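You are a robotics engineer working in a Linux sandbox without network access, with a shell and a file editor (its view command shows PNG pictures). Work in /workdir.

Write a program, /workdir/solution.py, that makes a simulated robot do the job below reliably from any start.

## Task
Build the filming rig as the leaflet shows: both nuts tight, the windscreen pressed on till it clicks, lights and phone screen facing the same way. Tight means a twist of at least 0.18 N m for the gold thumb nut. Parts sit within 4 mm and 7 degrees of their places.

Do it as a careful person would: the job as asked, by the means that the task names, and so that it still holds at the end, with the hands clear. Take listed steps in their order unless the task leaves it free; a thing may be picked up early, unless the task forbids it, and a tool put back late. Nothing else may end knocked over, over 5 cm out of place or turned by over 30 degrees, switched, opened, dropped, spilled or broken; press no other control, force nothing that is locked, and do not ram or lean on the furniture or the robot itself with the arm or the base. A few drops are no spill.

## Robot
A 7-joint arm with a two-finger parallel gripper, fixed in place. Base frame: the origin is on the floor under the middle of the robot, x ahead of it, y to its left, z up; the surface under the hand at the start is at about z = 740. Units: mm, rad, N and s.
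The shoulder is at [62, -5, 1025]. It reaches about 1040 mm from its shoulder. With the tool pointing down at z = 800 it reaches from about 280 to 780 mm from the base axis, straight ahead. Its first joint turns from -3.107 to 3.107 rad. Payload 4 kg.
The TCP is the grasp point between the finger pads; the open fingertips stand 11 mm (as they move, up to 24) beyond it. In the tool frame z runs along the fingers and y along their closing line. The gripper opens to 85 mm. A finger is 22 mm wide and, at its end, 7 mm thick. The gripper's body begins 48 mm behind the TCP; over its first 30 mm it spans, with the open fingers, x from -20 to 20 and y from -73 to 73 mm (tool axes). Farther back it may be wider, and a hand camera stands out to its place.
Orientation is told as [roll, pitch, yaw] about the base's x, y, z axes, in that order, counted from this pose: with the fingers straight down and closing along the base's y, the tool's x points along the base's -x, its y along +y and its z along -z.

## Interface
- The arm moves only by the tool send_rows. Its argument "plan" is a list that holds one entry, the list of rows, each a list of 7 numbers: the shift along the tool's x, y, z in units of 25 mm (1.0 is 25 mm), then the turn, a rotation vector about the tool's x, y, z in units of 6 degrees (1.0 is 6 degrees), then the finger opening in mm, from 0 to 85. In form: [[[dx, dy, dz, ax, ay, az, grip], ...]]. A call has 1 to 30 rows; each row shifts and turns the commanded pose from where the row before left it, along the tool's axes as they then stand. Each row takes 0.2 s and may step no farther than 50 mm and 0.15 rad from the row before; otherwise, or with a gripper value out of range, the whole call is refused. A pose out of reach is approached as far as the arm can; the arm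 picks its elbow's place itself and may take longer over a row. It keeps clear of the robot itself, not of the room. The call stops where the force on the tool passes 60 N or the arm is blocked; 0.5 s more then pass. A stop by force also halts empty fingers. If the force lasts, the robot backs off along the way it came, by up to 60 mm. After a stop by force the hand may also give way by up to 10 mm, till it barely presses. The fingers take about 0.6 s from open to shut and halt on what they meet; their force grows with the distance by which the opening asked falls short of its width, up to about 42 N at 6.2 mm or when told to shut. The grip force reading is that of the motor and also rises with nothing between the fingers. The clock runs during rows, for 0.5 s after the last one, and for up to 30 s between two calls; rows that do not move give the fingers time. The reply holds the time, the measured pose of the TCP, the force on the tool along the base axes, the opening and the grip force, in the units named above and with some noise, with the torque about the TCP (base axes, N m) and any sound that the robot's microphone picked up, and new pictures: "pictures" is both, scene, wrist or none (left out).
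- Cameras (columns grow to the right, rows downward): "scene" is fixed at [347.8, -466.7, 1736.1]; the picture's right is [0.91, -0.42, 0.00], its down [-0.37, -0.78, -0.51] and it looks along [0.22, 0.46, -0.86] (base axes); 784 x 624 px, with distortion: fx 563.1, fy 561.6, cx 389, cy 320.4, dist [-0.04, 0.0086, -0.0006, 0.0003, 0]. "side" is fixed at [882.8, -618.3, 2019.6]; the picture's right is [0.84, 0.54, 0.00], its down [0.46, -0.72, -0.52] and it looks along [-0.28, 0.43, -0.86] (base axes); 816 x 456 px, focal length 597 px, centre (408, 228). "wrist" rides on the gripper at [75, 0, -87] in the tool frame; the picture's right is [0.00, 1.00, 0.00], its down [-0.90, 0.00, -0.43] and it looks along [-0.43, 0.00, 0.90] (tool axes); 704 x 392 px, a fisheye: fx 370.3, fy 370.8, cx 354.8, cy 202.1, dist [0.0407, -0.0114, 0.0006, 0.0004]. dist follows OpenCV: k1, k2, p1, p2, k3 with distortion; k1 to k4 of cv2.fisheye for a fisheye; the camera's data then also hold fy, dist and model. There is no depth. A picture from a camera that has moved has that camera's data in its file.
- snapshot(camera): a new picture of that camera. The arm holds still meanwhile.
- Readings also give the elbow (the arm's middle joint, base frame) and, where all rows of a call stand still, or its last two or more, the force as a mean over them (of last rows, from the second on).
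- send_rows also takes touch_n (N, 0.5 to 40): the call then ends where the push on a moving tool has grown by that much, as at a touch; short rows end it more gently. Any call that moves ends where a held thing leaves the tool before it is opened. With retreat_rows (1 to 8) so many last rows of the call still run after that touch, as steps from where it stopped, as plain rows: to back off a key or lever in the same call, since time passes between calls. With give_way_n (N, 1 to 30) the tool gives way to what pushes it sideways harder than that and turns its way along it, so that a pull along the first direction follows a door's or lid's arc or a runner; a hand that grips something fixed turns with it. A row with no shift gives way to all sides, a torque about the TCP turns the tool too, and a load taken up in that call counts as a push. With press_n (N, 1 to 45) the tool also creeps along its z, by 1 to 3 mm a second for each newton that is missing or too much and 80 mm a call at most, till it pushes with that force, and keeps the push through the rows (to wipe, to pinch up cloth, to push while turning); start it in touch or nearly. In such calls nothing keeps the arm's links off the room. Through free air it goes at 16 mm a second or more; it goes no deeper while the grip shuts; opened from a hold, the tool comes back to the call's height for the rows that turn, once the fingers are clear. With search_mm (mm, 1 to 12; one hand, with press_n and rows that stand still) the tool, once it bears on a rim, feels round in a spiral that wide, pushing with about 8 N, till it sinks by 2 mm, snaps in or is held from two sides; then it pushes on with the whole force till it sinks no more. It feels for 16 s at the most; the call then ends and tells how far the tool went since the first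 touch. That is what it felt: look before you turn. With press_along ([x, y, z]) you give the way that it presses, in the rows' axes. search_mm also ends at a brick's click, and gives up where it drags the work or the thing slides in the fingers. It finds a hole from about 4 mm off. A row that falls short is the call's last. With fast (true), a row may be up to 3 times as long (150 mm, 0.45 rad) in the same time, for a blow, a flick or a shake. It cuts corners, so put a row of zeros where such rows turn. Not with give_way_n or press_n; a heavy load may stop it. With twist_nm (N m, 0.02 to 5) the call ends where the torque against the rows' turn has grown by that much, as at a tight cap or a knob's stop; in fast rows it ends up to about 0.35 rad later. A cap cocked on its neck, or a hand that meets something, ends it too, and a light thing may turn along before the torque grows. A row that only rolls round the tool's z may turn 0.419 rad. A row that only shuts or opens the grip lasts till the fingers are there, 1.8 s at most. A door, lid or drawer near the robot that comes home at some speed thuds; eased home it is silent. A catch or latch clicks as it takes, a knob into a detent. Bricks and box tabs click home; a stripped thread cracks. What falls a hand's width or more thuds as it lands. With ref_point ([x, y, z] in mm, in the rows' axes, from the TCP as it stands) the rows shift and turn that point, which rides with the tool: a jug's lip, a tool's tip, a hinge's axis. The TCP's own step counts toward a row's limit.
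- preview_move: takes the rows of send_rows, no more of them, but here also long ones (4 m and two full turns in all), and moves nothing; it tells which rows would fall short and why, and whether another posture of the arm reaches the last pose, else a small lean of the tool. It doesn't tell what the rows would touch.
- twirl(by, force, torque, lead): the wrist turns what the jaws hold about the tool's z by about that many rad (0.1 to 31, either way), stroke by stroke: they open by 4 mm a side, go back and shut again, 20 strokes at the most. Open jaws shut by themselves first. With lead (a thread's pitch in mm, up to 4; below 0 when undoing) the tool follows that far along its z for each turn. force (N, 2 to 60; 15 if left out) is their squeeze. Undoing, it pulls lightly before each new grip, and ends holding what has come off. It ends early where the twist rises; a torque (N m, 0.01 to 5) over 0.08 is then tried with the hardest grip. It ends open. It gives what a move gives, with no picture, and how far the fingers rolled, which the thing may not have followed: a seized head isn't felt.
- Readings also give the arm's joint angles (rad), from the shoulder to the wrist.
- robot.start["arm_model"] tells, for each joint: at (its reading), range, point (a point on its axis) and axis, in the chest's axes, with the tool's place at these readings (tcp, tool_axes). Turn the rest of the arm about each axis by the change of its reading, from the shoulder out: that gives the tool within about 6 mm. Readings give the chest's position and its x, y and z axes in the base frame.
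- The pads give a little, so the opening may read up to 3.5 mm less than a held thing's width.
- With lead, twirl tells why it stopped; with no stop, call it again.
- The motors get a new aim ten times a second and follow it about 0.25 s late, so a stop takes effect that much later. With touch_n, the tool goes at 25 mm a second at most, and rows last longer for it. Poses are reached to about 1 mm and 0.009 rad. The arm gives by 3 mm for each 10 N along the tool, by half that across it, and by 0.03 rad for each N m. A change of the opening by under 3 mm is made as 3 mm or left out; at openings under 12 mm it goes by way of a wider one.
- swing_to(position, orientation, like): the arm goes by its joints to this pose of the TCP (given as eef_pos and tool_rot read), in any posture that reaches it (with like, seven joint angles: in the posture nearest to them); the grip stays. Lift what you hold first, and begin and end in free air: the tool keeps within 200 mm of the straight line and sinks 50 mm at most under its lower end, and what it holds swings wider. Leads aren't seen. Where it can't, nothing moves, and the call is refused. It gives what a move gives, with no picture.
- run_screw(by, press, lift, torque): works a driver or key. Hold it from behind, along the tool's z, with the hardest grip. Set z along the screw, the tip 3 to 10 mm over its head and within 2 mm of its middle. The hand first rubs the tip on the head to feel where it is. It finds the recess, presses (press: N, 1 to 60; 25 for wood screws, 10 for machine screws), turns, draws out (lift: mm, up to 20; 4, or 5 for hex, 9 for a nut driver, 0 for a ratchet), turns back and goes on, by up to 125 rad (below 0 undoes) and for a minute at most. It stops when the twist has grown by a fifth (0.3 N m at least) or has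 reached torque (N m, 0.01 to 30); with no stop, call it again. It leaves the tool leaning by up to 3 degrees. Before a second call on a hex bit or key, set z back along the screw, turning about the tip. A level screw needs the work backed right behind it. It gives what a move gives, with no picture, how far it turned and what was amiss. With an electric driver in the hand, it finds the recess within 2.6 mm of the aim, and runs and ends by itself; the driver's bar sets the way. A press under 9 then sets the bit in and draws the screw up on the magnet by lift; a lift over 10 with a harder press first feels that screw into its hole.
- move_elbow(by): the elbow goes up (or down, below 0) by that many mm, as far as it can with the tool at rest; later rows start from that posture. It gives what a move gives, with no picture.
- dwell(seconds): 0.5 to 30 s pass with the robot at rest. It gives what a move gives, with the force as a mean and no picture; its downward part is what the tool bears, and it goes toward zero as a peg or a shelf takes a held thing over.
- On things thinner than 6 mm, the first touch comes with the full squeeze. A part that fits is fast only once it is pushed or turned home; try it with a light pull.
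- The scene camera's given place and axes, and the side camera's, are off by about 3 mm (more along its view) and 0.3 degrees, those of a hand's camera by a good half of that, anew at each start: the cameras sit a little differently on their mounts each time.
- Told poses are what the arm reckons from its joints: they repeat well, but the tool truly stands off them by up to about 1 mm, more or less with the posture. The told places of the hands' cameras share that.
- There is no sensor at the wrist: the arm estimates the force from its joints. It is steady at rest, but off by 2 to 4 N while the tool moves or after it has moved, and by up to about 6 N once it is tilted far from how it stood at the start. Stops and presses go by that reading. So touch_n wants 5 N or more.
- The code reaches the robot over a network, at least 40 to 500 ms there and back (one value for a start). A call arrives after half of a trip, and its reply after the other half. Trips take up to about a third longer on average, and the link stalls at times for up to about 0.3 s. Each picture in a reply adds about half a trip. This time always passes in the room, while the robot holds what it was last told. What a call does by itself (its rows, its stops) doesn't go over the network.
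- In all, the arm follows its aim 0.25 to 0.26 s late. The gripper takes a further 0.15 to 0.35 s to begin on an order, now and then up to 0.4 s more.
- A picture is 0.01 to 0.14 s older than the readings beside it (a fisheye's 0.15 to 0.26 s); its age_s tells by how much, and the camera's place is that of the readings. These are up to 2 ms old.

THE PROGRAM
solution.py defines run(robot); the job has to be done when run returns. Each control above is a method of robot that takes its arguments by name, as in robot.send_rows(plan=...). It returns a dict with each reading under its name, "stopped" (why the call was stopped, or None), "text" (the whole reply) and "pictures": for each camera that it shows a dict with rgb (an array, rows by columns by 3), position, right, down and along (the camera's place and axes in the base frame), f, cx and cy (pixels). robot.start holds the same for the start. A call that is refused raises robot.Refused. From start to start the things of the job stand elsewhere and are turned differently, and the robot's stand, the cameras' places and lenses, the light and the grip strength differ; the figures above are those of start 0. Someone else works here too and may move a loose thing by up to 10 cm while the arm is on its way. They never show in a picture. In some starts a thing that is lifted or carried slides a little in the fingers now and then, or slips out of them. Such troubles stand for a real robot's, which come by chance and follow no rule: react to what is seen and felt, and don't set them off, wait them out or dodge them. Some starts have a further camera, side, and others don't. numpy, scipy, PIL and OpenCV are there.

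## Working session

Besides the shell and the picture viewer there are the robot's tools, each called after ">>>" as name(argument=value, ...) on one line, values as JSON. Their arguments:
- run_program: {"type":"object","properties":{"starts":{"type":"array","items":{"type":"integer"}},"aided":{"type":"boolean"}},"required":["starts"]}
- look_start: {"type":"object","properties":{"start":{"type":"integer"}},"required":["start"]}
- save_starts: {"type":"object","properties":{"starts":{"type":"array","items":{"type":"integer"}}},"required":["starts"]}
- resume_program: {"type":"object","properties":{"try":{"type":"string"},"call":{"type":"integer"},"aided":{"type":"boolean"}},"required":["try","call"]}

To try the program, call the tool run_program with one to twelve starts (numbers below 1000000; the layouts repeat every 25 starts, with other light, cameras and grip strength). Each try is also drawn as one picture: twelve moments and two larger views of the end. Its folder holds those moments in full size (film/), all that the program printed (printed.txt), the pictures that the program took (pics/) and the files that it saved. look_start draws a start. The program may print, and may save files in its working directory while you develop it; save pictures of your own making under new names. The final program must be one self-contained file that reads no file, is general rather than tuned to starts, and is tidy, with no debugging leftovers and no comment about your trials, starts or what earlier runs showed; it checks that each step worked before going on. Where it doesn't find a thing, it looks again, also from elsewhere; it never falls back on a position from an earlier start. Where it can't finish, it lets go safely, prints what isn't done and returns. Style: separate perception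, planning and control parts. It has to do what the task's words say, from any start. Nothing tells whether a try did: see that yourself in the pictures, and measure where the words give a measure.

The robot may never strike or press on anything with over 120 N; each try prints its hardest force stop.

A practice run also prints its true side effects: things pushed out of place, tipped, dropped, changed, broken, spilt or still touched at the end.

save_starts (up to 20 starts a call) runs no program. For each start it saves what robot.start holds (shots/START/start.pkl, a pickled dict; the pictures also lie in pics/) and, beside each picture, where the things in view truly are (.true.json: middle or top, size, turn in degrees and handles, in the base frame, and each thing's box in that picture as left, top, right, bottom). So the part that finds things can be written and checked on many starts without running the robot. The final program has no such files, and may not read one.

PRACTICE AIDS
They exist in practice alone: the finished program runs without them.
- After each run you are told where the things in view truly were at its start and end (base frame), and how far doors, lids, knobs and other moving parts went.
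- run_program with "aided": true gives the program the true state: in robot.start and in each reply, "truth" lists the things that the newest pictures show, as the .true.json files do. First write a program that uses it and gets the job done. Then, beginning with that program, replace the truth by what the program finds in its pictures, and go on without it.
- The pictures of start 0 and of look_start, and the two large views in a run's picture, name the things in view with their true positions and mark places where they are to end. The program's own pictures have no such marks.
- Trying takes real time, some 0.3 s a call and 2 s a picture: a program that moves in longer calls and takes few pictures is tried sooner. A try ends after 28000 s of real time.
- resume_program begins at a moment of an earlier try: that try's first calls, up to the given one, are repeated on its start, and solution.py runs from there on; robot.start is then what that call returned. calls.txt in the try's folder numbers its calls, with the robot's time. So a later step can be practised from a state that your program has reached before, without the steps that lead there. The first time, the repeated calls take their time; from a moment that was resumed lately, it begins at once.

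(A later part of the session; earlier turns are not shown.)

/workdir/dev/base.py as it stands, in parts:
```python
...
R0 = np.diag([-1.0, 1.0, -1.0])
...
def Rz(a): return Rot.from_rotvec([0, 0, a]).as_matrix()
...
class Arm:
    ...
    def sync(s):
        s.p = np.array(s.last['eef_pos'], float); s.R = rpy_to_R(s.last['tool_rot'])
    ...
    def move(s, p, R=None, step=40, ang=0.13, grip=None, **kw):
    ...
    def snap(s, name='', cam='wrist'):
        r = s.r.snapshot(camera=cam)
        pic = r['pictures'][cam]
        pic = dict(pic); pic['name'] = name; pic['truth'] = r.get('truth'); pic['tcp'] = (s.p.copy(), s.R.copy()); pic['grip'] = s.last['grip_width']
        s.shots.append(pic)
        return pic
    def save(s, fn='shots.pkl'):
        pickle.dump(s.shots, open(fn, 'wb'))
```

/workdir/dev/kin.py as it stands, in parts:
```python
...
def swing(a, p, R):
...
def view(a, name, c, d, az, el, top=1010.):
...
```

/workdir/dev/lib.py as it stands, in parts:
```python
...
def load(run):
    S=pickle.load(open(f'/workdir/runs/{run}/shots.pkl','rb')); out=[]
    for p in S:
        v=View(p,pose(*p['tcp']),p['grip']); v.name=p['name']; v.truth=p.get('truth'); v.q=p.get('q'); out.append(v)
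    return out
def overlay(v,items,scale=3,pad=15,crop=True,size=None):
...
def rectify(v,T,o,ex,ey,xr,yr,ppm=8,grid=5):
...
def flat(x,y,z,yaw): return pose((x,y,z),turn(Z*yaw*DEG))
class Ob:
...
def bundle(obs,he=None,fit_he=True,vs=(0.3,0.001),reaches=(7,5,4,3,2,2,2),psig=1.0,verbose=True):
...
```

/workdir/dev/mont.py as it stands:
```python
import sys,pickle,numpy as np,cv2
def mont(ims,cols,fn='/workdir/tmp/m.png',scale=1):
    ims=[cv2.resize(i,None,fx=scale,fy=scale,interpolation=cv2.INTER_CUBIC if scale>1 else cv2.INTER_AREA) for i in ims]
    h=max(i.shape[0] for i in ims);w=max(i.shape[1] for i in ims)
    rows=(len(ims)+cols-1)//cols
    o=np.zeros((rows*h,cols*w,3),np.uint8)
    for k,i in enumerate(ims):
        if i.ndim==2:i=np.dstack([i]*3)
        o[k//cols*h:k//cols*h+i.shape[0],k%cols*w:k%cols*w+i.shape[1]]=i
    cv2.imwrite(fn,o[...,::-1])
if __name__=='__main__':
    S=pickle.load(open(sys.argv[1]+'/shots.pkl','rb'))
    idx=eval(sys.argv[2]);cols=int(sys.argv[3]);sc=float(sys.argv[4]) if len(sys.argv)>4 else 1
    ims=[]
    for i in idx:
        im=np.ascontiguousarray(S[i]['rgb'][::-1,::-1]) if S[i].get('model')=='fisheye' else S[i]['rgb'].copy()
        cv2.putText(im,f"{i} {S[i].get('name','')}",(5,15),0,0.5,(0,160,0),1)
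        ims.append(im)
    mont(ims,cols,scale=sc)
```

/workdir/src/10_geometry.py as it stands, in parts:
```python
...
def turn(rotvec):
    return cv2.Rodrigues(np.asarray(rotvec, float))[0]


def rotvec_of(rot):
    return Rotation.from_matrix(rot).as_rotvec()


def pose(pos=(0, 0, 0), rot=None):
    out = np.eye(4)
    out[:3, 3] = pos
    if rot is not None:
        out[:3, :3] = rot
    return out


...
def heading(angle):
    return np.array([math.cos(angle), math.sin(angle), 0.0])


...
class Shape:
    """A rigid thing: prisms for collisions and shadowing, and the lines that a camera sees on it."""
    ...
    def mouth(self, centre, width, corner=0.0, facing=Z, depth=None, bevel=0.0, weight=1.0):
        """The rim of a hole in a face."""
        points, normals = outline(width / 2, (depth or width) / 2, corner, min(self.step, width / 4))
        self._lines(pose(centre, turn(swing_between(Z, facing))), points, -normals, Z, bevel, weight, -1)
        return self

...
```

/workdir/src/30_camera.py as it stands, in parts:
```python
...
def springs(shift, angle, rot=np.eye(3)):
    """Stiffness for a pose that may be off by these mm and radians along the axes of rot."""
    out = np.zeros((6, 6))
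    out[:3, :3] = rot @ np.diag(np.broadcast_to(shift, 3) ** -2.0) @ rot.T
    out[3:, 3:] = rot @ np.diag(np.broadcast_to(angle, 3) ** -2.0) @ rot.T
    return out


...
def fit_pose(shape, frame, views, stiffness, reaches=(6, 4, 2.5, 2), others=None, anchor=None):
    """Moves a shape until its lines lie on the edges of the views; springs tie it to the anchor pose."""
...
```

View /workdir/tmp/m.png

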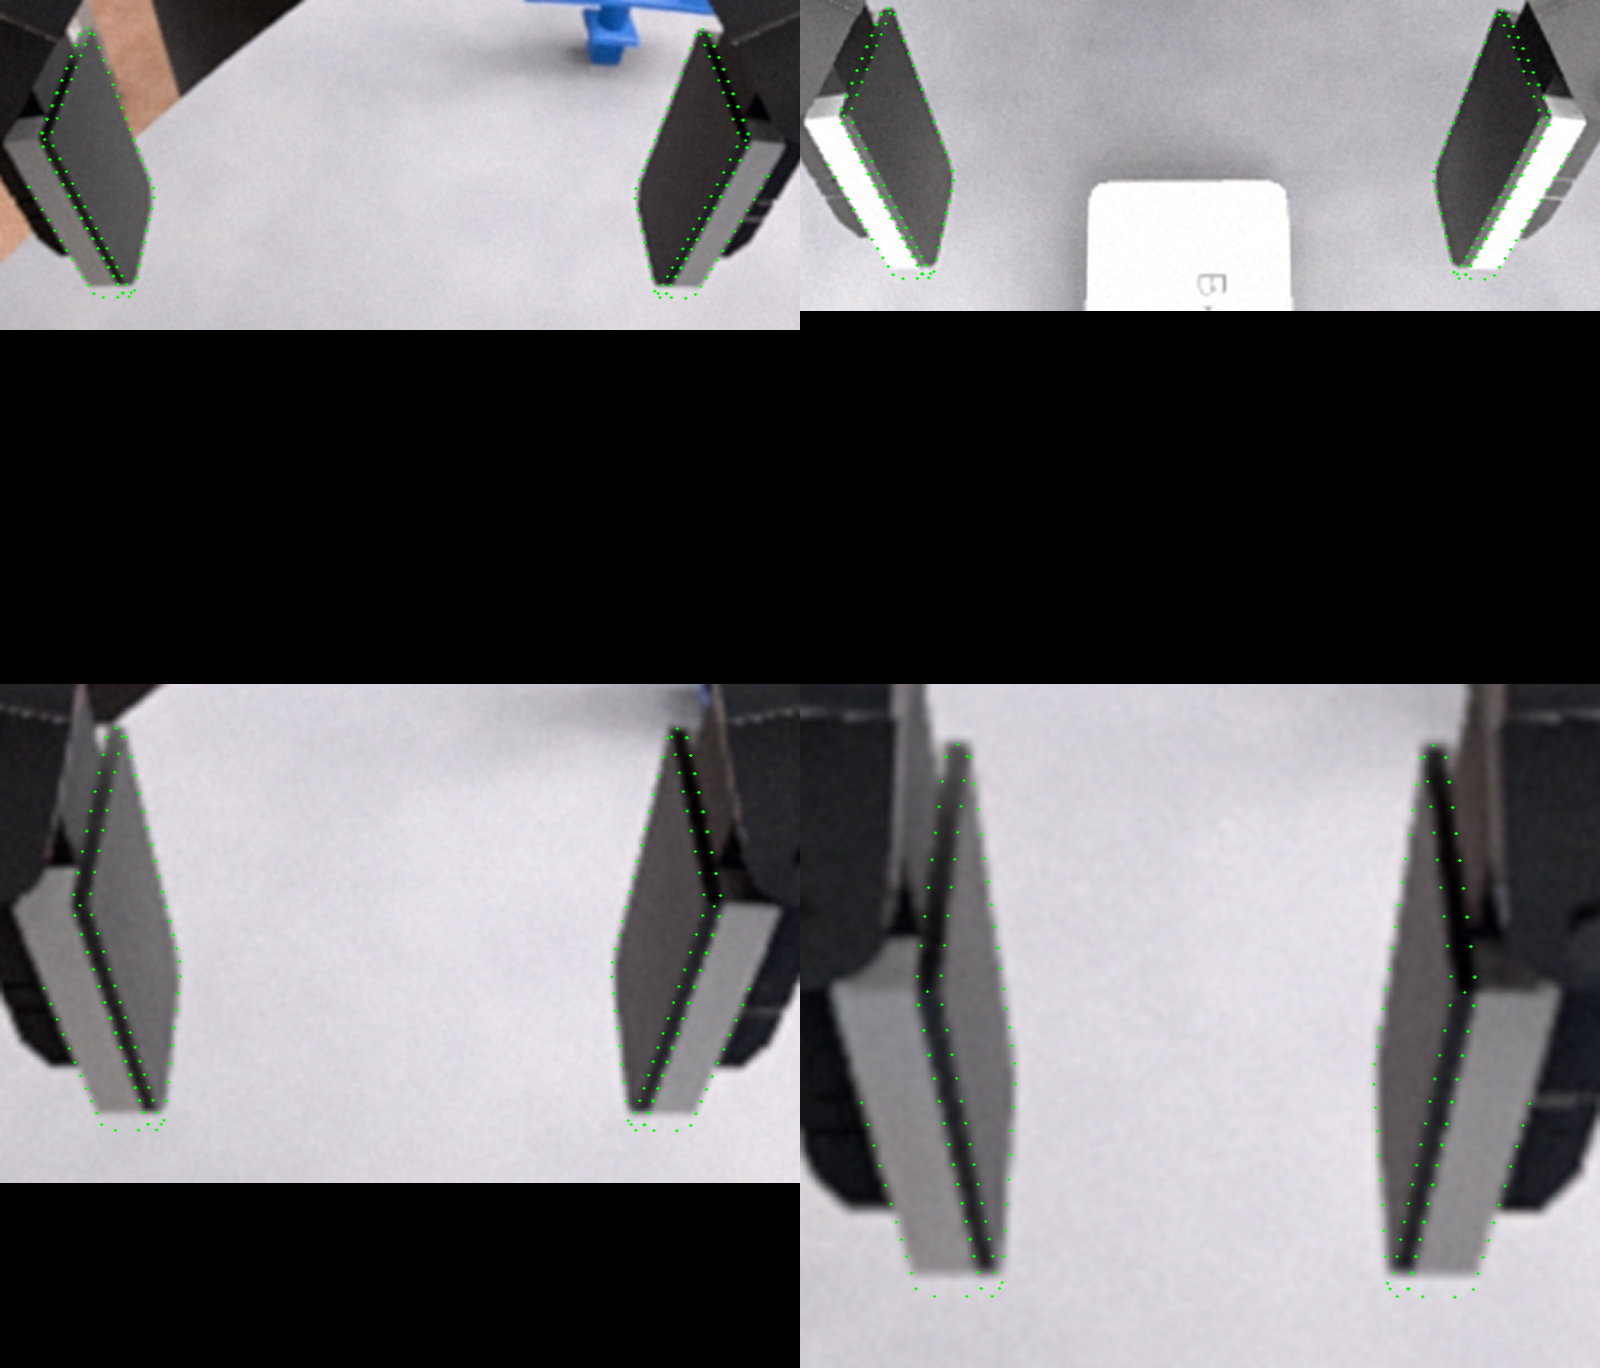

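```bash
cd /workdir && cat > tmp/b6.py <<'E'
exec(open('/workdir/dev/lib.py').read());exec(open('/workdir/dev/models.py').read())
B=load('005_start2')
for v in B[:24]:
    M=inv(v.tool)@v.told; d=M[:3,3]-[75,0,-87]
    print(v.name[:5].ljust(5),d,v.tool[:3,:3]@d,rotvec_of(M[:3,:3]@(inv(B[0].tool)@B[0].told)[:3,:3].T)*1000,np.array(v.q))
E
python3 tmp/b6.py
```

```text
ring  [ 0.67 -0.71 -1.04] [-0.71  0.91  0.84] [0. 0. 0.] [-0.31  0.67 -0.03  1.2   0.28  1.21  1.77]
ring  [ 0.47  0.29 -0.9 ] [-0.33  0.73  0.69] [0.4  1.49 1.42] [-0.45  0.43 -0.04  1.69  0.2   0.71  2.65]
ring  [-0.    0.77 -0.52] [-0.43  0.66  0.49] [-0.55  1.66  2.35] [-0.78  0.59  0.05  1.39 -0.4   1.06 -1.79]
ring  [-0.48  0.69 -0.43] [-0.6   0.56  0.46] [-0.51 -0.54  1.91] [-0.63  0.93  0.01  0.62 -0.07  1.62 -1.11]
pop   [-0.59 -0.09 -0.49] [0.1  0.45 0.62] [-1.36  0.52  1.83] [-0.31  0.72 -0.04  1.29 -0.24  1.22 -1.19]
pop   [ 0.82 -0.1  -0.86] [-0.27  0.98  0.62] [0.41 0.41 1.18] [ 0.13  0.64 -0.01  1.45  0.3   1.06  1.46]
pop   [ 0.11  1.   -0.46] [-0.58  0.86  0.39] [0.12 0.58 1.66] [-0.26  0.43 -0.03  1.87 -0.33  0.57 -2.31]
phone [-0.59  0.64 -0.32] [-0.61  0.5   0.49] [-0.8  -0.03  1.6 ] [ 0.49  0.75  0.01  1.21 -0.34  1.02 -1.99]
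phone [ 0.16  0.36 -0.37] [-0.38  0.25  0.29] [-0.89  0.67  0.95] [ 0.79  0.64 -0.03  1.42  0.25  0.79  2.53]
phone [ 0.86 -0.33 -0.61] [-0.86  0.51  0.45] [-0.47  0.2   0.09] [0.84 1.12 0.01 0.35 0.16 1.7  1.45]
phone [-0.91 -0.27 -0.46] [-0.31  0.81  0.61] [-1.3   0.3   1.14] [ 0.56  1.12  0.01  0.36 -0.18  1.69 -1.45]
filte [ 0.36  0.76 -0.65] [-0.5   0.79  0.49] [0.1  0.29 0.66] [ 0.83  0.63 -0.02  1.52  0.39  0.81  1.98]
filte [ 0.58  0.56 -0.6 ] [-0.48  0.6   0.65] [-1.15  2.33  1.49] [ 0.6   0.93 -0.02  0.8  -0.04  1.49  2.46]
filte [-0.53  0.64 -0.58] [-0.45  0.62  0.65] [-1.36  0.76  2.09] [ 0.52  0.69  0.02  1.31 -0.14  1.01 -2.36]
wind  [ 0.04  0.73 -0.54] [-0.18  0.75  0.49] [0.24 0.58 1.74] [1.02 0.86 0.04 1.09 0.31 1.04 1.94]
wind  [ 0.29  0.79 -0.63] [-0.23  0.81  0.63] [-0.    0.84  2.06] [ 0.8   1.16 -0.06  0.35  0.05  1.65  2.25]
bar   [-0.09  0.64 -0.58] [-0.24  0.61  0.58] [0.5  1.46 1.59] [ 0.17  0.79  0.05  1.03 -0.03  1.32 -2.75]
bar   [ 0.46  0.21 -0.76] [-0.4   0.47  0.68] [0.62 0.11 1.08] [0.34 0.68 0.01 1.29 0.13 1.05 2.23]
bar   [ 0.44  0.58 -0.61] [-0.65  0.38  0.57] [0.11 0.45 1.51] [-0.01  0.92  0.04  1.18 -0.07  0.97 -2.73]
bar   [ 1.01  0.46 -0.67] [-0.16  1.19  0.49] [0.95 0.75 2.01] [ 0.07  0.92 -0.01  1.19  0.19  0.97  1.92]
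bar   [ 0.21  0.32 -0.49] [-0.22  0.35  0.47] [-0.53  1.03  0.36] [ 0.35  1.07 -0.03  0.83  0.07  1.17  2.66]
bar   [-0.38  0.63 -0.5 ] [-0.5   0.49  0.55] [-0.36 -0.03  1.42] [ 0.28  1.04  0.01  0.92 -0.17  1.09 -2.12]
batt  [-0.35 -0.73 -0.82] [-0.36  0.84  0.7 ] [-0.98 -0.63  0.6 ] [ 0.88  0.5   0.14  2.16  0.46  0.37 -1.42]
batt  [-0.68  0.56 -0.59] [-0.42  0.62  0.74] [-2.18  1.18  2.26] [ 0.32  0.5  -0.08  2.15 -0.46  0.38 -1.77]
```

```bash
cd /workdir
cat > dev/e5.py <<'E'
def run(robot):
    a = Arm(robot)
    robot.dwell(seconds=2)
    T = {}
    for t in robot.snapshot(camera='scene')['truth'] + robot.start['truth']: T.setdefault(t['name'], t)
    C = lambda n: np.array(T[n]['centre'])
    y = T['grey fill light']['yaw']; print(T['grey fill light'])
    yc = T['blue phone cradle']['yaw']
    d = 200 if T['grey fill light']['tilt'] < 40 else 165
    for name, c, d, views in [
        ('fill', C('grey fill light'), d, [(y + k, e) for k, e in ((90, 45), (45, 50), (135, 50), (0, 55), (180, 55), (270, 70), (90, 80))]),
        ('cradle', C('blue phone cradle') + [0, 0, 20], 150, [(yc + k, e) for k, e in ((0, 55), (180, 55), (90, 85), (270, 85))] if d < 200 else []),
        ('pegblock', C('peg block'), 300, [(10, 60), (170, 80), (90, 60)]),
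        ]:
        for az, el in views:
            view(a, name, c, d, az, el)
    a.save()
E
cat dev/base.py dev/kin.py dev/e5.py > solution.py
```

```text
(no output)
```

>>> run_program(starts=[3,23], aided=true)

```text
start 3: the program ran to its end; ended at 144 s after 57 calls; force stops 0; side effects: none; picture: runs/007_start3/film.png
truly, at the start (base frame, mm): filming rig base middle [501.0, 262.0, 786.0], turned -177.0 degrees; white battery pack middle [502.0, 403.0, 752.0], turned -175.0 degrees; pink rig bar middle [667.0, 197.0, 748.0], turned -88.0 degrees; stand ring light middle [590.0, -211.0, 827.0], turned 180.0 degrees; blue phone cradle middle [358.0, -21.0, 773.0], turned 93.0 degrees; grey fill light middle [466.0, -254.0, 771.0], turned 64.0 degrees; red microphone mount middle [685.0, -76.0, 760.0], turned 163.0 degrees; black pop shield middle [590.0, 59.0, 806.0], turned 180.0 degrees; purple phone middle [627.0, 590.0, 814.0], turned -31.0 degrees; yellow light filter middle [592.0, 529.0, 780.0], turned -31.0 degrees; silver pencil microphone middle [568.0, 490.0, 797.0], turned -31.0 degrees; gold thumb nut middle [568.0, 165.0, 747.0], turned 135.0 degrees; gold thumb nut middle [474.0, -79.0, 747.0], turned 69.0 degrees; orange windscreen middle [495.0, 729.0, 760.0], turned 140.0 degrees; peg block middle [590.0, -76.0, 751.0], turned -90.0 degrees
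truly, at the end (base frame, mm): filming rig base middle [501.0, 262.0, 786.0], turned -177.0 degrees; white battery pack middle [502.0, 403.0, 752.0], turned -175.0 degrees; pink rig bar middle [667.0, 197.0, 748.0], turned -88.0 degrees; stand ring light middle [590.0, -211.0, 827.0], turned -180.0 degrees; blue phone cradle middle [358.0, -21.0, 773.0], turned 93.0 degrees; grey fill light middle [466.0, -254.0, 771.0], turned 64.0 degrees; red microphone mount middle [685.0, -76.0, 760.0], turned 163.0 degrees; black pop shield middle [590.0, 59.0, 806.0], turned 180.0 degrees; purple phone middle [627.0, 590.0, 814.0], turned -31.0 degrees; yellow light filter middle [592.0, 529.0, 780.0], turned -31.0 degrees; silver pencil microphone middle [568.0, 490.0, 797.0], turned -31.0 degrees; gold thumb nut middle [568.0, 165.0, 747.0], turned 135.0 degrees; gold thumb nut middle [474.0, -79.0, 747.0], turned 69.0 degrees; orange windscreen middle [495.0, 729.0, 760.0], turned 140.0 degrees; peg block middle [590.0, -76.0, 751.0], turned -90.0 degrees
{'name': 'grey fill light', 'centre': [466.0, -254.0, 771.0], 'size': [62.0, 22.0, 81.0], 'yaw': 64.0, 'tilt': 90, 'foot_top_z': [740.0, 802.0]}
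move [ 481.1 -261.4  830.9] err [-2.9  -1.23  6.48] [ 0.021  -0.0218  0.0043] None 14.0 [-7.4, -2.1, 13.1] 85.3
move [ 517.1 -276.4 1010. ] err [ 7.18  5.43 -6.8 ] [-0.0259  0.0301 -0.0044] None 18.2 [-0.7, 0.0, 0.1] 85.3
move [ 476.9 -250.2  832.2] err [ 4.01 -2.15 10.54] [ 0.0033 -0.0511  0.0082] None 33.8 [-1.2, -2.0, 18.6] 85.3
move [ 520.8 -235.1 1010. ] err [  5.72   1.94 -12.1 ] [-0.004   0.0586 -0.0015] None 38.1 [-0.6, -1.0, -2.2] 85.3
skip fill 334.0 70
skip cradle 183.0 85
skip cradle 363.0 85

start 23: the program ran to its end; ended at 101 s after 47 calls; force stops 0; side effects: none; picture: runs/007_start23/film.png
truly, at the start (base frame, mm): filming rig base middle [498.0, 313.0, 786.0], turned -71.0 degrees; white battery pack middle [761.0, 596.0, 752.0], turned 60.0 degrees; pink rig bar middle [695.0, 314.0, 748.0], turned -94.0 degrees; stand ring light middle [653.0, -217.0, 827.0], turned -172.0 degrees; blue phone cradle middle [451.0, -209.0, 773.0], turned 178.0 degrees; grey fill light middle [667.0, -37.0, 780.0], turned -46.0 degrees; red microphone mount middle [369.0, -125.0, 760.0], turned -72.0 degrees; black pop shield middle [615.0, 51.0, 806.0], turned -172.0 degrees; purple phone middle [530.0, 597.0, 814.0], turned -25.0 degrees; yellow light filter middle [500.0, 534.0, 780.0], turned -25.0 degrees; silver pencil microphone middle [480.0, 492.0, 797.0], turned -25.0 degrees; gold thumb nut middle [578.0, 116.0, 747.0], turned -33.0 degrees; gold thumb nut middle [536.0, -138.0, 747.0], turned 162.0 degrees; orange windscreen middle [404.0, 671.0, 760.0], turned -163.0 degrees; peg block middle [634.0, -83.0, 751.0], turned -82.0 degrees
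truly, at the end (base frame, mm): filming rig base middle [498.0, 313.0, 786.0], turned -71.0 degrees; white battery pack middle [761.0, 596.0, 752.0], turned 60.0 degrees; pink rig bar middle [695.0, 314.0, 748.0], turned -94.0 degrees; stand ring light middle [653.0, -217.0, 827.0], turned -172.0 degrees; blue phone cradle middle [451.0, -209.0, 773.0], turned 178.0 degrees; grey fill light middle [667.0, -37.0, 780.0], turned -46.0 degrees; red microphone mount middle [369.0, -125.0, 760.0], turned -72.0 degrees; black pop shield middle [615.0, 51.0, 806.0], turned -172.0 degrees; purple phone middle [530.0, 597.0, 814.0], turned -25.0 degrees; yellow light filter middle [500.0, 534.0, 780.0], turned -25.0 degrees; silver pencil microphone middle [480.0, 492.0, 797.0], turned -25.0 degrees; gold thumb nut middle [578.0, 116.0, 747.0], turned -33.0 degrees; gold thumb nut middle [536.0, -138.0, 747.0], turned 162.0 degrees; orange windscreen middle [404.0, 671.0, 760.0], turned -163.0 degrees; peg block middle [634.0, -83.0, 751.0], turned -82.0 degrees; filming rig leaflet middle [862.0, 132.0, 873.0], turned -92.0 degrees
{'name': 'grey fill light', 'centre': [667.0, -37.0, 780.0], 'size': [62.0, 22.0, 81.0], 'yaw': -46.0, 'tilt': 17, 'foot_top_z': [732.0, 828.0]}
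skip fill -1.0 50
move [666.4 -71.  868. ] err [ 0.49 -1.39  1.53] [-0.0064 -0.0037 -0.0063] None 15.5 [-0.5, 0.0, -0.2] 85.2
```

```bash
cd /workdir; cat > tmp/b7.py <<'E'
exec(open('/workdir/dev/lib.py').read())
A=load('007_start3');B=load('007_start23')
print([v.name for v in A],[v.name for v in B])
def c(v,w=230): 
    im=v.rgb[::-1,::-1][190-w//2:190+w//2,349-w//2:349+w//2];return cv2.resize(im,(450,450),interpolation=cv2.INTER_CUBIC)
mont([c(A[i]) for i in (0,1,2,3,4,6,7)]+[c(B[i],170) for i in (0,1,2,3,5)],4)
E
python3 tmp/b7.py
```

```text
['fill', 'fill', 'fill', 'fill', 'fill', 'fill', 'cradle', 'cradle', 'pegblock', 'pegblock', 'pegblock'] ['fill', 'fill', 'fill', 'fill', 'fill', 'fill', 'pegblock', 'pegblock', 'pegblock']
```

View /workdir/tmp/m.png

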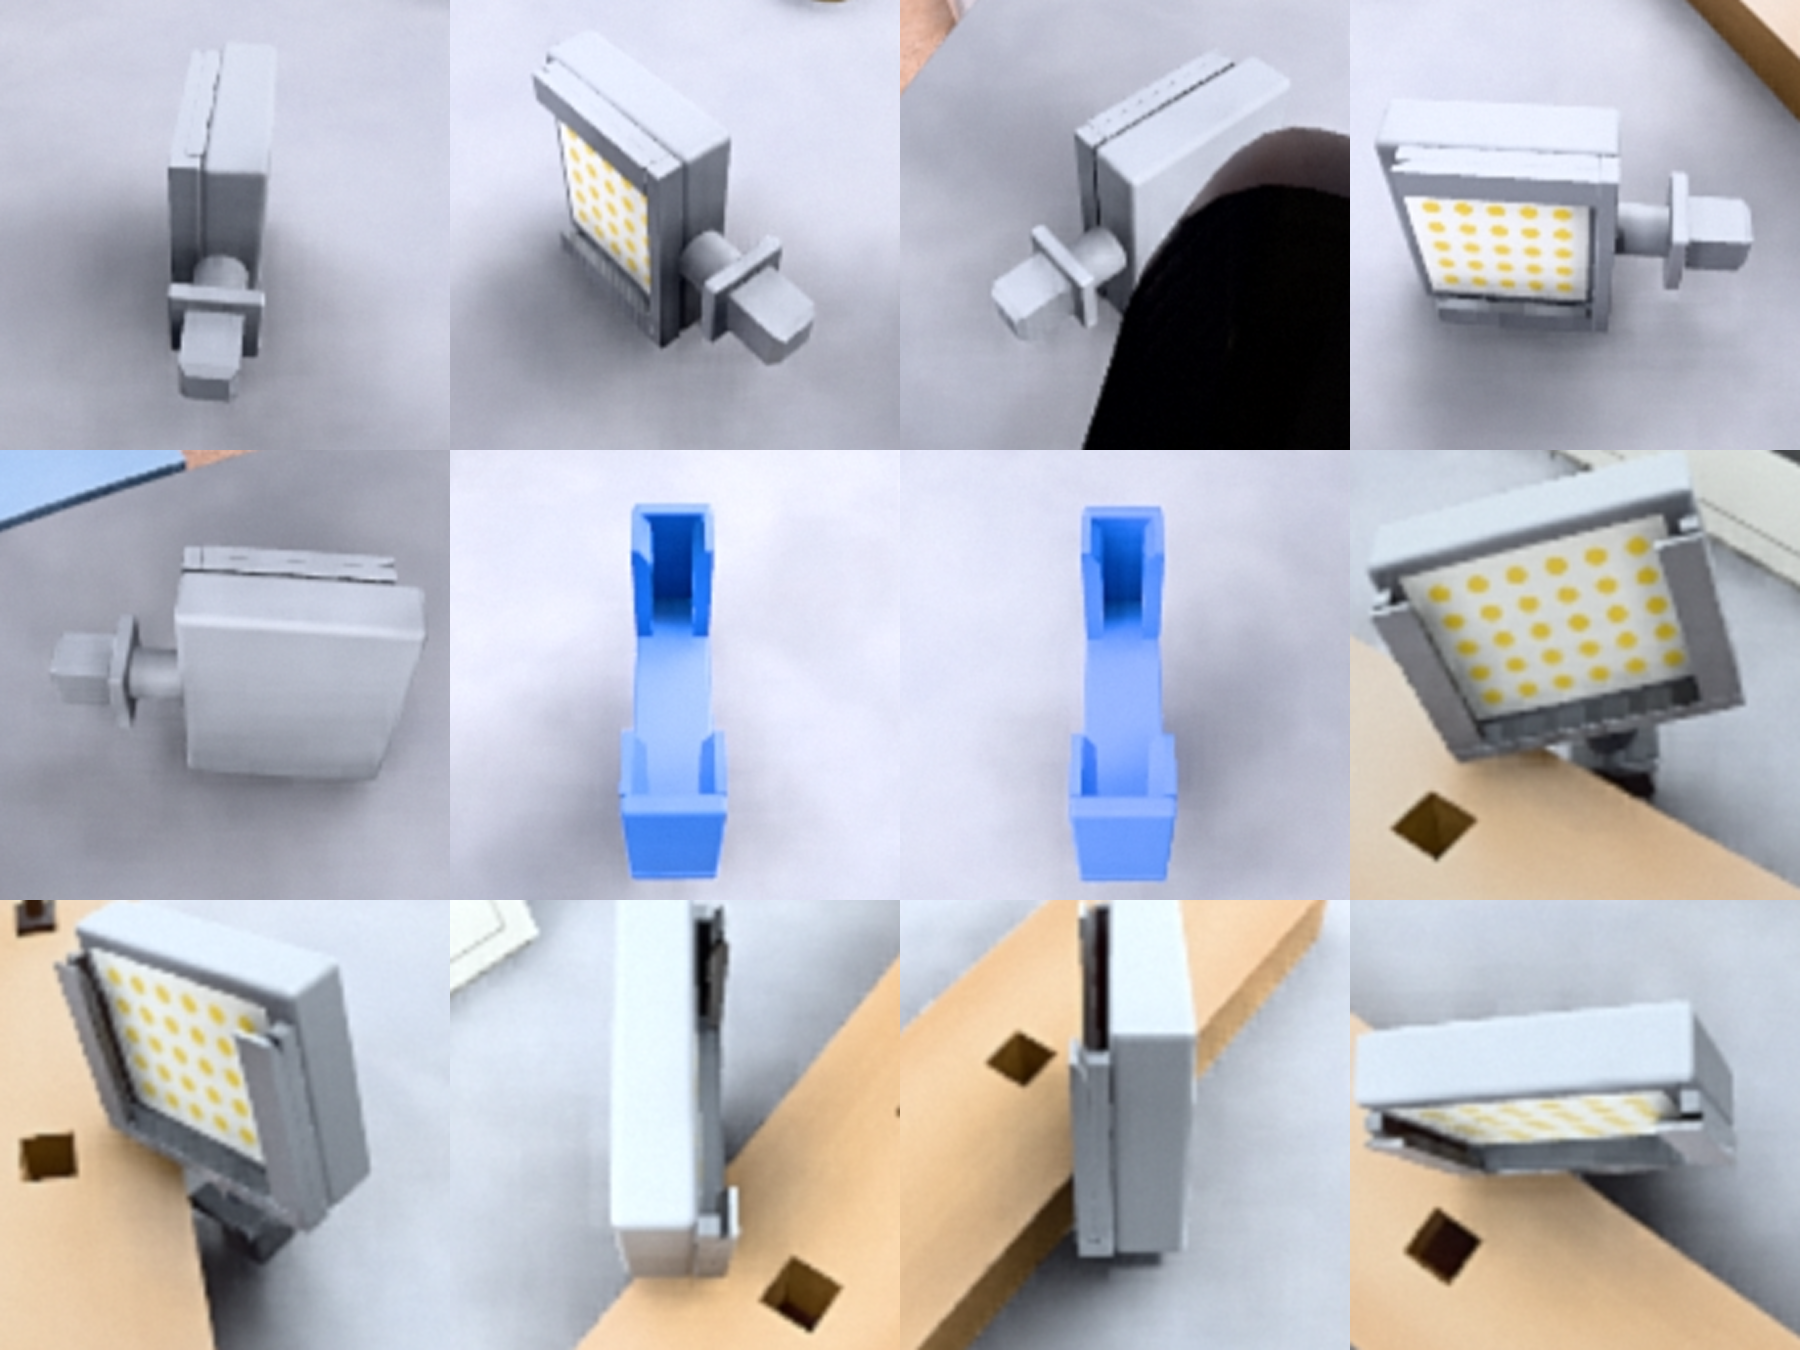

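```bash
cd /workdir && cat >> dev/models.py <<'E'
def m_fill2(W=62,yb=8.5,yf=-4.5,z0=16,z1=66,y2=-11.7,z2=60,lx=22,zf=20,pw=12,pl=14,cw=20,ch=3,nd=12,lw=52,lh=38,lz=42,pb=1,lt=2):
    s=Shape(3).box(pw,pw,(-pl,2),bevel=pb).box(cw,cw,(0,ch),bevel=.5).rod(nd,(ch,z0)).box(W,(yf,yb),(z0,z1),bevel=1).box(W,(y2,yf),(z0,zf),bevel=.3)
    for k in (1,-1): s.box((k*lx,k*W/2),(y2,y2+lt),(z0,z2)).box((k*28,k*W/2),(y2,yf),(z0,z2),weight=.5)
    return s.mouth((0,yf-.1,lz),lw,0,-Y,depth=lh)
def m_cradle2(W=77,D=18,z0=16,z1=19,z2=52,ew=4,lx=22.5,lt=2.5,pw=12,pl=14,cw=20,ch=3,nd=12,pb=1):
    s=Shape(3).box(pw,pw,(-pl,2),bevel=pb).box(cw,cw,(0,ch),bevel=.5).rod(nd,(ch,z0)).box(W,D,(z0,z1),bevel=.3)
    for k in (1,-1):
        s.box((k*W/2,k*(W/2-ew)),D,(z0,z2),bevel=.3)
        for j in (1,-1): s.box((k*lx,k*(W/2)),(j*(D/2-lt),j*D/2),(z0,z2),bevel=.3)
    return s
E
cat > tmp/b8.py <<'E'
exec(open('/workdir/dev/lib.py').read());exec(open('/workdir/dev/models.py').read())
A=load('007_start3');B=load('007_start23');C=load('004_start2');D=load('005_start2')
fr=springs(3,.05);pb=dict(a=-50,b=8,c=70,bev=0,hw=12.3,cr=5)
def best(sh,Ts,V):
    return max((fit_pose(sh,T,V,springs(10,.2),(10,8,6,4,3,2)) for T in Ts),key=lambda f:f.score)
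sh=m_fill2();off=pose((0,1,-25.5))
f=best(sh,[flat(466,-254,771,64+a)@pose((0,0,0),turn(Y*k*90*DEG))@off for a in (0,90,180,270) for k in (1,-1)],A[:2]+A[3:6]);print(f.score)
o1=[Ob(m_fill2,f.frame,A[:2]+A[3:6],'*',fr),Ob(m_cradle2,flat(358,-21,755,93),A[6:8],'W D ew lx lt z1',springs((3,3,.3),.05)),Ob(m_pegblock,flat(590,-76,740,-90),A[8:],'',**pb)]
bundle(o1,reaches=(8,6,4,3,3,2,2,2))
f=best(sh,[flat(667,-37,780,-46+a)@pose((0,0,0),turn(heading(b*DEG)*17*DEG))@off for a in (-10,0,10) for b in (-40,-20,0,20,40)],B[:6]);print(f.score)
o2=[Ob(m_fill2,f.frame,B[:6],'*',fr),Ob(m_pegblock,flat(634,-83,740,-82),B[6:],'',**pb)]
bundle(o2,reaches=(8,6,4,3,3,2,2,2))
o3=[Ob(m_fill2,pose((441.47,-45.41,751.52),Rotation.from_euler('xyz',[89.6,.3,-158.3],degrees=True).as_matrix()),C[4:8]+C[12:14],'*',fr),Ob(m_cradle2,flat(514.3,-98.1,755,137.3),C[:4]+C[13:14],'*',fr)]
bundle(o3,[1.24,-0.31,2.41,-.09*DEG,.07*DEG,.02*DEG],False,reaches=(4,3,3,2,2,2))
T=o2[0].T;T1=o1[0].T
mont([rectify(B[2],T,(0,0,60),X,Y,(-40,40),(-20,15),10),rectify(B[5],T,(0,0,60),X,Y,(-40,40),(-20,15),10),
rectify(A[4],T1,(31*np.sign(T1[2,0]),0,0),Z,Y,(-15,70),(-20,15),10),rectify(A[3],T1,(31*np.sign(T1[2,0]),0,0),Z,Y,(-15,70),(-20,15),10),
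rectify(A[3],T1,(6*np.sign(T1[2,0]),0,0),Z,Y,(-20,20),(-9,9),20),rectify(A[6],o1[1].T,(22.5,0,0),Z,Y,(10,65),(-12,12),15)],2)
E
python3 tmp/b8.py
```

```text
0.4770629511776702
he [-0.37 -0.65 -1.85] [-0.16  0.02  0.09] sig [0.34 0.41 0.39] [0.1  0.1  0.17] view rms [0.07 0.17 0.07 0.02 0.01 0.01]
m_fill2 [ 486.45 -266.88  771.49] [ 12.58 -89.76 -43.1 ] score [0.67 0.73 0.8  0.72 0.82]
     W=61.51, yb=8.76, yf=-5.05, z0=15.90, z1=64.74, y2=-11.41, z2=59.46, lx=22.98, zf=19.93, pw=12.19, pl=14.52, cw=19.47, ch=3.70, nd=11.96, lw=50.94?, lh=39.87, lz=41.63, pb=0.39?, lt=-0.00
m_cradle2 [356.25 -21.64 755.21] [ 0.03 -0.03 93.07] score [0.77 0.77]
     W=74.93?, D=18.07, ew=2.68, lx=22.91?, lt=0.12, z1=20.65?
m_pegblock [588.86 -76.81 739.97] [  0.13   0.01 -90.17] score [0.84 0.76 0.83]
0.2661647956780308
he [-0.01 -0.41 -1.47] [ 0.34  0.21 -0.23] sig [0.48 0.54 0.41] [0.11 0.12 0.23] view rms [0.2  0.19 0.05 0.03 0.03 0.01]
m_fill2 [675.48 -39.71 753.09] [  7.13 -16.39 -45.02] score [0.57 0.37 0.43 0.17 0.49 0.43]
     W=61.60, yb=10.94, yf=-4.93, z0=18.58?, z1=63.92?, y2=-11.45, z2=58.75?, lx=22.79, zf=18.81?, pw=11.30?, pl=13.03?, cw=19.89?, ch=3.66?, nd=11.98?, lw=51.60?, lh=37.42?, lz=42.85?, pb=1.65?, lt=1.82
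m_pegblock [633.16 -83.32 740.05] [ -0.01  -0.08 -81.68] score [0.85 0.68 0.8 ]
he [ 1.24 -0.31  2.41] [-0.09  0.07  0.02] sig [0. 0. 0.] [0. 0. 0.] view rms [0.11 0.11 0.14 0.01 0.01 0.01]
m_fill2 [441.43 -45.41 751.48] [  89.77    0.15 -158.21] score [0.77 0.66 0.68 0.7  0.73 0.72]
     W=61.65, yb=8.60, yf=-4.10, z0=15.98, z1=65.51, y2=-11.59, z2=59.83?, lx=22.00?, zf=20.55, pw=12.36, pl=14.26, cw=19.68, ch=3.89, nd=12.16, lw=52.00?, lh=38.00?, lz=42.00?, pb=0.49?, lt=0.34
m_cradle2 [514.14 -98.19 755.28] [  0.11  -0.05 137.26] score [0.65 0.69 0.58 0.62 0.67]
     W=76.64, D=17.86, z0=17.90, z1=18.07, z2=51.37, ew=3.83, lx=22.65, lt=1.77, pw=12.15?, pl=13.89?, cw=19.97, ch=3.36, nd=11.71, pb=0.55?
```

View /workdir/tmp/m.png

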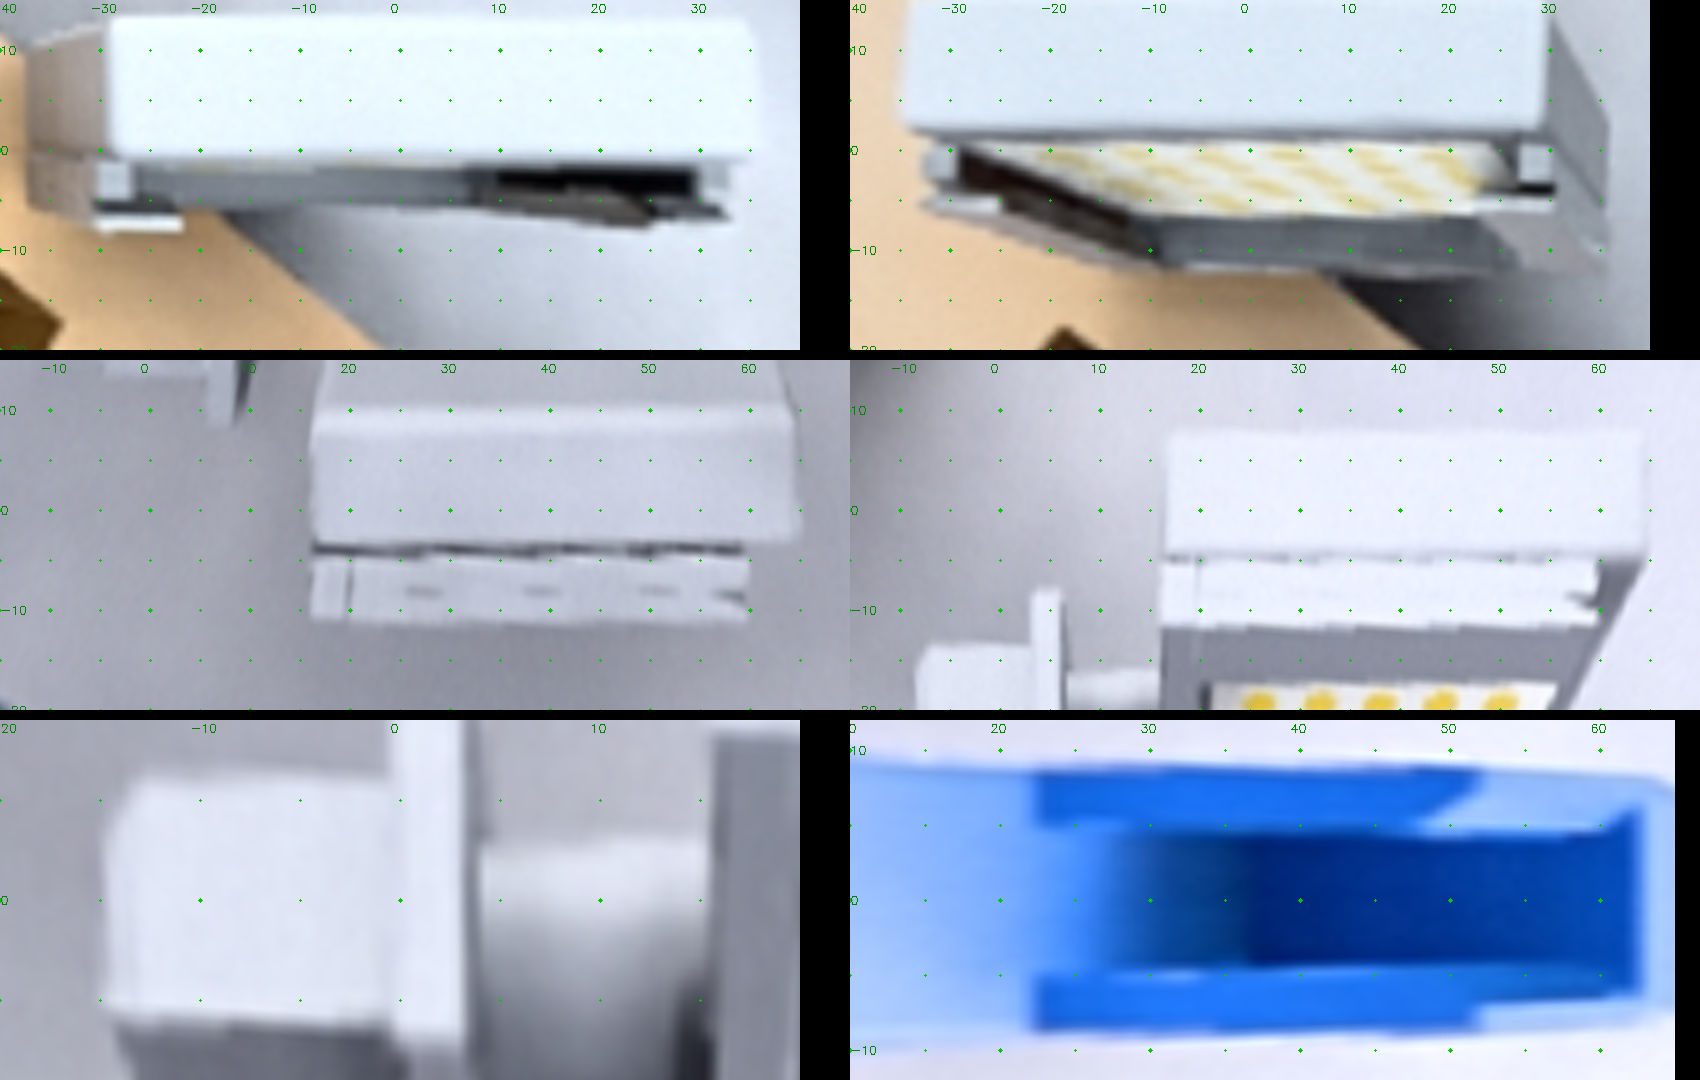

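```bash
cd /workdir && cat > dev/e6.py <<'E'
def rep(a, tag, p0, R0_):
    l = a.last
    print(tag, np.round(a.p - p0, 2), np.round(Rot.from_matrix(a.R @ R0_.T).as_rotvec() * 1000, 1), l['ft_force'], l['ft_torque'], l['grip_width'], l['grip_force'], l['stopped'], l['time'])
def rel(a, d, n=1, still=0, g=None, rv=(0, 0, 0), **kw):
    if g is not None: a.grip = g
    r = [float(x) for x in (*(a.R.T @ np.array(d) / 25 / n), *(a.R.T @ np.array(rv) / n / math.radians(6)), a.grip)]
    a.last = a.r.send_rows(plan=[[r] * n + [[0, 0, 0, 0, 0, 0, a.grip]] * still], **kw); a.sync()
def run(robot):
    a = Arm(robot)
    yaw = math.radians(-83.45)
    post = np.array([560.2, 143.5, 0]) + 70 * np.array([math.cos(yaw), math.sin(yaw), 0])
    R = Rz(yaw - math.pi / 2) @ R0
    swing(a, post + [0, 0, 1010], R)
    p = post + [0, 0, 900]
    a.move(p, R); rep(a, 'at', p, R)
    rel(a, (0, 0, 0), 3); rep(a, 'still', p, R)
    for d, n in [((.5, 0, 0), 1), ((.5, 0, 0), 1), ((-.5, 0, 0), 1), ((-.5, 0, 0), 1), ((0, .3, 0), 1), ((0, .3, 0), 1), ((0, -.3, 0), 1), ((0, -.3, 0), 1), ((0, 0, -5), 5), ((0, 0, -5), 5), ((0, 0, 5), 5), ((0, 0, -5), 5), ((10, 0, 0), 2), ((0, 0, -5), 5), ((0, 10, 0), 2), ((0, 0, -5), 5), ((-10, -10, 0), 2), ((0, 0, -5), 5)]:
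        rel(a, d, n); p = p + d; rep(a, str(d), p, R)
    rel(a, (0, 0, 0), 1, g=32)
    d = np.array([0, 0, 785 + 24 - p[2]]); rel(a, d, 6); p = p + d; rep(a, 'down', p, R)
    rel(a, (0, 0, 0), 1, 2, g=10); rep(a, 'grip', p, R)
    for k in range(4):
        d = np.array([0, 0, 2.]); rel(a, d, 2, 3); p = p + d; rep(a, 'up', p, R)
        if abs(a.last['ft_force'][2]) > 25: break
    else:
        d = np.array([-55, 0, 0.]); rel(a, d, 12, 3, touch_n=15); p = p + d; rep(a, 'side', p, R)
    print(a.last['text'])
    d = np.array([0, 0, -15.]); rel(a, d, 30, touch_n=12); rep(a, 'touch', p, R)
    print(a.last['text'])
    rel(a, (0, 0, 0), 3); rep(a, 'still', p, R)
    rel(a, (0, 0, 0), 1, 2, g=32); rep(a, 'open', p, R)
    rel(a, (0, 0, 100), 6); a.snap()
E
cat dev/base.py dev/kin.py dev/e6.py > solution.py
```

```text
(no output)
```

>>> run_program(starts=[2], aided=true)

```text
start 2: the program ran to its end; ended at 69 s after 34 calls; force stops 0; side effects: none; picture: runs/008_start2/film.png
truly, at the start (base frame, mm): filming rig base middle [560.0, 144.0, 786.0], turned -83.0 degrees; white battery pack middle [407.0, 218.0, 752.0], turned -14.0 degrees; pink rig bar middle [701.0, 116.0, 748.0], turned -94.0 degrees; stand ring light middle [597.0, -315.0, 827.0], turned 180.0 degrees; blue phone cradle middle [515.0, -98.0, 773.0], turned 137.0 degrees; grey fill light middle [433.0, -22.0, 751.0], turned -158.0 degrees; red microphone mount middle [714.0, -150.0, 760.0], turned -19.0 degrees; black pop shield middle [597.0, -45.0, 806.0], turned 180.0 degrees; purple phone middle [584.0, 441.0, 814.0], turned -4.0 degrees; yellow light filter middle [580.0, 371.0, 780.0], turned -4.0 degrees; silver pencil microphone middle [577.0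, 325.0, 797.0], turned -4.0 degrees; gold thumb nut middle [438.0, -128.0, 747.0], turned 117.0 degrees; gold thumb nut middle [429.0, 98.0, 747.0], turned -155.0 degrees; orange windscreen middle [576.0, 503.0, 760.0], turned -78.0 degrees; peg block middle [597.0, -180.0, 751.0], turned -90.0 degrees
truly, at the end (base frame, mm): filming rig base middle [528.0, 142.0, 786.0], turned -101.0 degrees; white battery pack middle [407.0, 218.0, 752.0], turned -14.0 degrees; pink rig bar middle [701.0, 116.0, 748.0], turned -94.0 degrees; stand ring light middle [597.0, -315.0, 827.0], turned 180.0 degrees; blue phone cradle middle [515.0, -98.0, 773.0], turned 137.0 degrees; grey fill light middle [433.0, -22.0, 751.0], turned -158.0 degrees; red microphone mount middle [714.0, -150.0, 760.0], turned -19.0 degrees; black pop shield middle [597.0, -45.0, 806.0], turned 180.0 degrees; purple phone middle [584.0, 441.0, 814.0], turned -4.0 degrees; yellow light filter middle [580.0, 371.0, 780.0], turned -4.0 degrees; silver pencil microphone middle [577.0, 325.0, 797.0], turned -4.0 degrees; gold thumb nut middle [438.0, -128.0, 747.0], turned 117.0 degrees; gold thumb nut middle [429.0, 98.0, 747.0], turned -155.0 degrees; orange windscreen middle [576.0, 503.0, 760.0], turned -78.0 degrees; peg block middle [597.0, -180.0, 751.0], turned -90.0 degrees; slotted block middle [580.0, 380.0, 752.0], turned 86.0 degrees
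 32.7
(0, 0, -5) [-0.48  0.24  0.1 ] [ 0.1 -1.   1.3] [-0.1, -0.2, -0.1] [0.08, -0.09, -0.04] 85.3 0.0 None 34.6
(-10, -10, 0) [-0.48  0.54  0.2 ] [ 0.1 -1.   1.3] [1.0, 0.5, -0.9] [-0.12, 0.04, -0.11] 85.3 0.1 None 35.9
(0, 0, -5) [-0.18  0.44  0.3 ] [ 0.1 -1.   1.3] [0.8, -0.1, 0.3] [0.0, 0.08, -0.04] 85.3 0.0 None 37.8
down [-0.88  0.14 -0.2 ] [ 0.1 -1.   1.3] [0.0, 0.1, -0.5] [-0.1, -0.04, 0.16] 31.7 0.0 None 41.8
grip [-0.48  0.04 -0.1 ] [ 0.1 -1.   1.3] [0.4, -0.8, -0.7] [0.18, -0.01, 0.15] 20.0 43.0 None 43.7
up [-0.48  0.04 -2.1 ] [ 0.1 -1.   1.3] [1.2, -0.1, -6.2] [0.05, -0.03, 0.25] 20.0 44.1 None 45.5
up [-0.68 -0.06 -4.1 ] [ 0.1 -1.  -0.7] [0.9, 0.5, -12.5] [-0.22, -0.1, -0.03] 20.0 43.5 None 47.6
up [-0.58  0.34 -5.2 ] [-4.9 -1.6 -0.7] [0.9, 0.9, -14.6] [-0.19, -0.02, 0.01] 20.0 43.7 None 49.5
up [-0.88  0.84 -5.6 ] [-8.9 -1.  -0.7] [0.4, 1.7, -16.0] [-0.33, -0.19, -0.05] 20.0 43.3 None 51.5
side [-0.08 -0.96 -3.7 ] [-5.  -0.5 -9.7] [2.7, -2.2, -13.7] [-0.12, 0.12, -0.34] 20.0 44.3 None 55.4
time: 55.4
eef_pos: [513.1, 73.0, 813.3]
tool_rot: [0.005, 0.0, -3.037]
ft_force: [2.7, -2.2, -13.7]
mean force: [2.86, -2.19, -13.82]
ft_torque: [-0.12, 0.12, -0.34]
grip_width: 20.0
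grip_force: 44.3
joint angles: [0.161, 0.646, -0.002, 1.784, 0.009, 0.712, -0.065]
elbow: [311.0, 35.1, 1361.0]
joints allow a turn about the tool's z of: [4.014, -4.014]
chest position: [0.3, -0.1, 1024.7]
chest axes: [[1.0, 0.0, -0.0003], [0.0, 1.0, 0.0], [0.0003, 0.0, 1.0]]
touch [-0.38 -1.56 -6.3 ] [ 0.6 -5.  -7.7] [0.4, -3.1, -3.6] [0.07, 0.18, -0.1] 20.0 44.1 stopped in row 30: the force on the tool changed by as much as was asked; the commanded pose now lies on the row's line, as far along as the tool got 62.2
time: 62.2
eef_pos: [512.8, 72.4, 810.7]
tool_rot: [0.0, 0.005, -3.035]
ft_force: [0.4, -3.1, -3.6]
ft_torque: [0.07, 0.18, -0.1]
grip_width: 20.0
grip_force: 44.1
joint angles: [0.152, 0.649, -0.005, 1.791, 0.007, 0.698, -0.056]
elbow: [312.1, 32.9, 1360.1]
joints allow a turn about the tool's z of: [4.014, -4.014]
chest position: [0.1, -0.2, 1024.7]
chest axes: [[1.0, 0.0, 0.0], [0.0, 1.0, 0.0001], [0.0, -0.0001, 1.0]]
stopped in row 30: the force on the tool changed by as much as was asked; the commanded pose now lies on the row's line, as far along as the tool got
still [-0.38 -1.56 -6.3 ] [-1.4 -5.2 -7.7] [1.3, -4.0, -4.0] [-0.01, 0.04, 0.0] 20.0 43.5 None 63.8
open [-0.38 -1.56 -6.2 ] [-1.4 -5.2 -7.7] [0.5, -0.6, -0.6] [0.17, 0.02, 0.04] 32.5 0.1 None 66.5
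```

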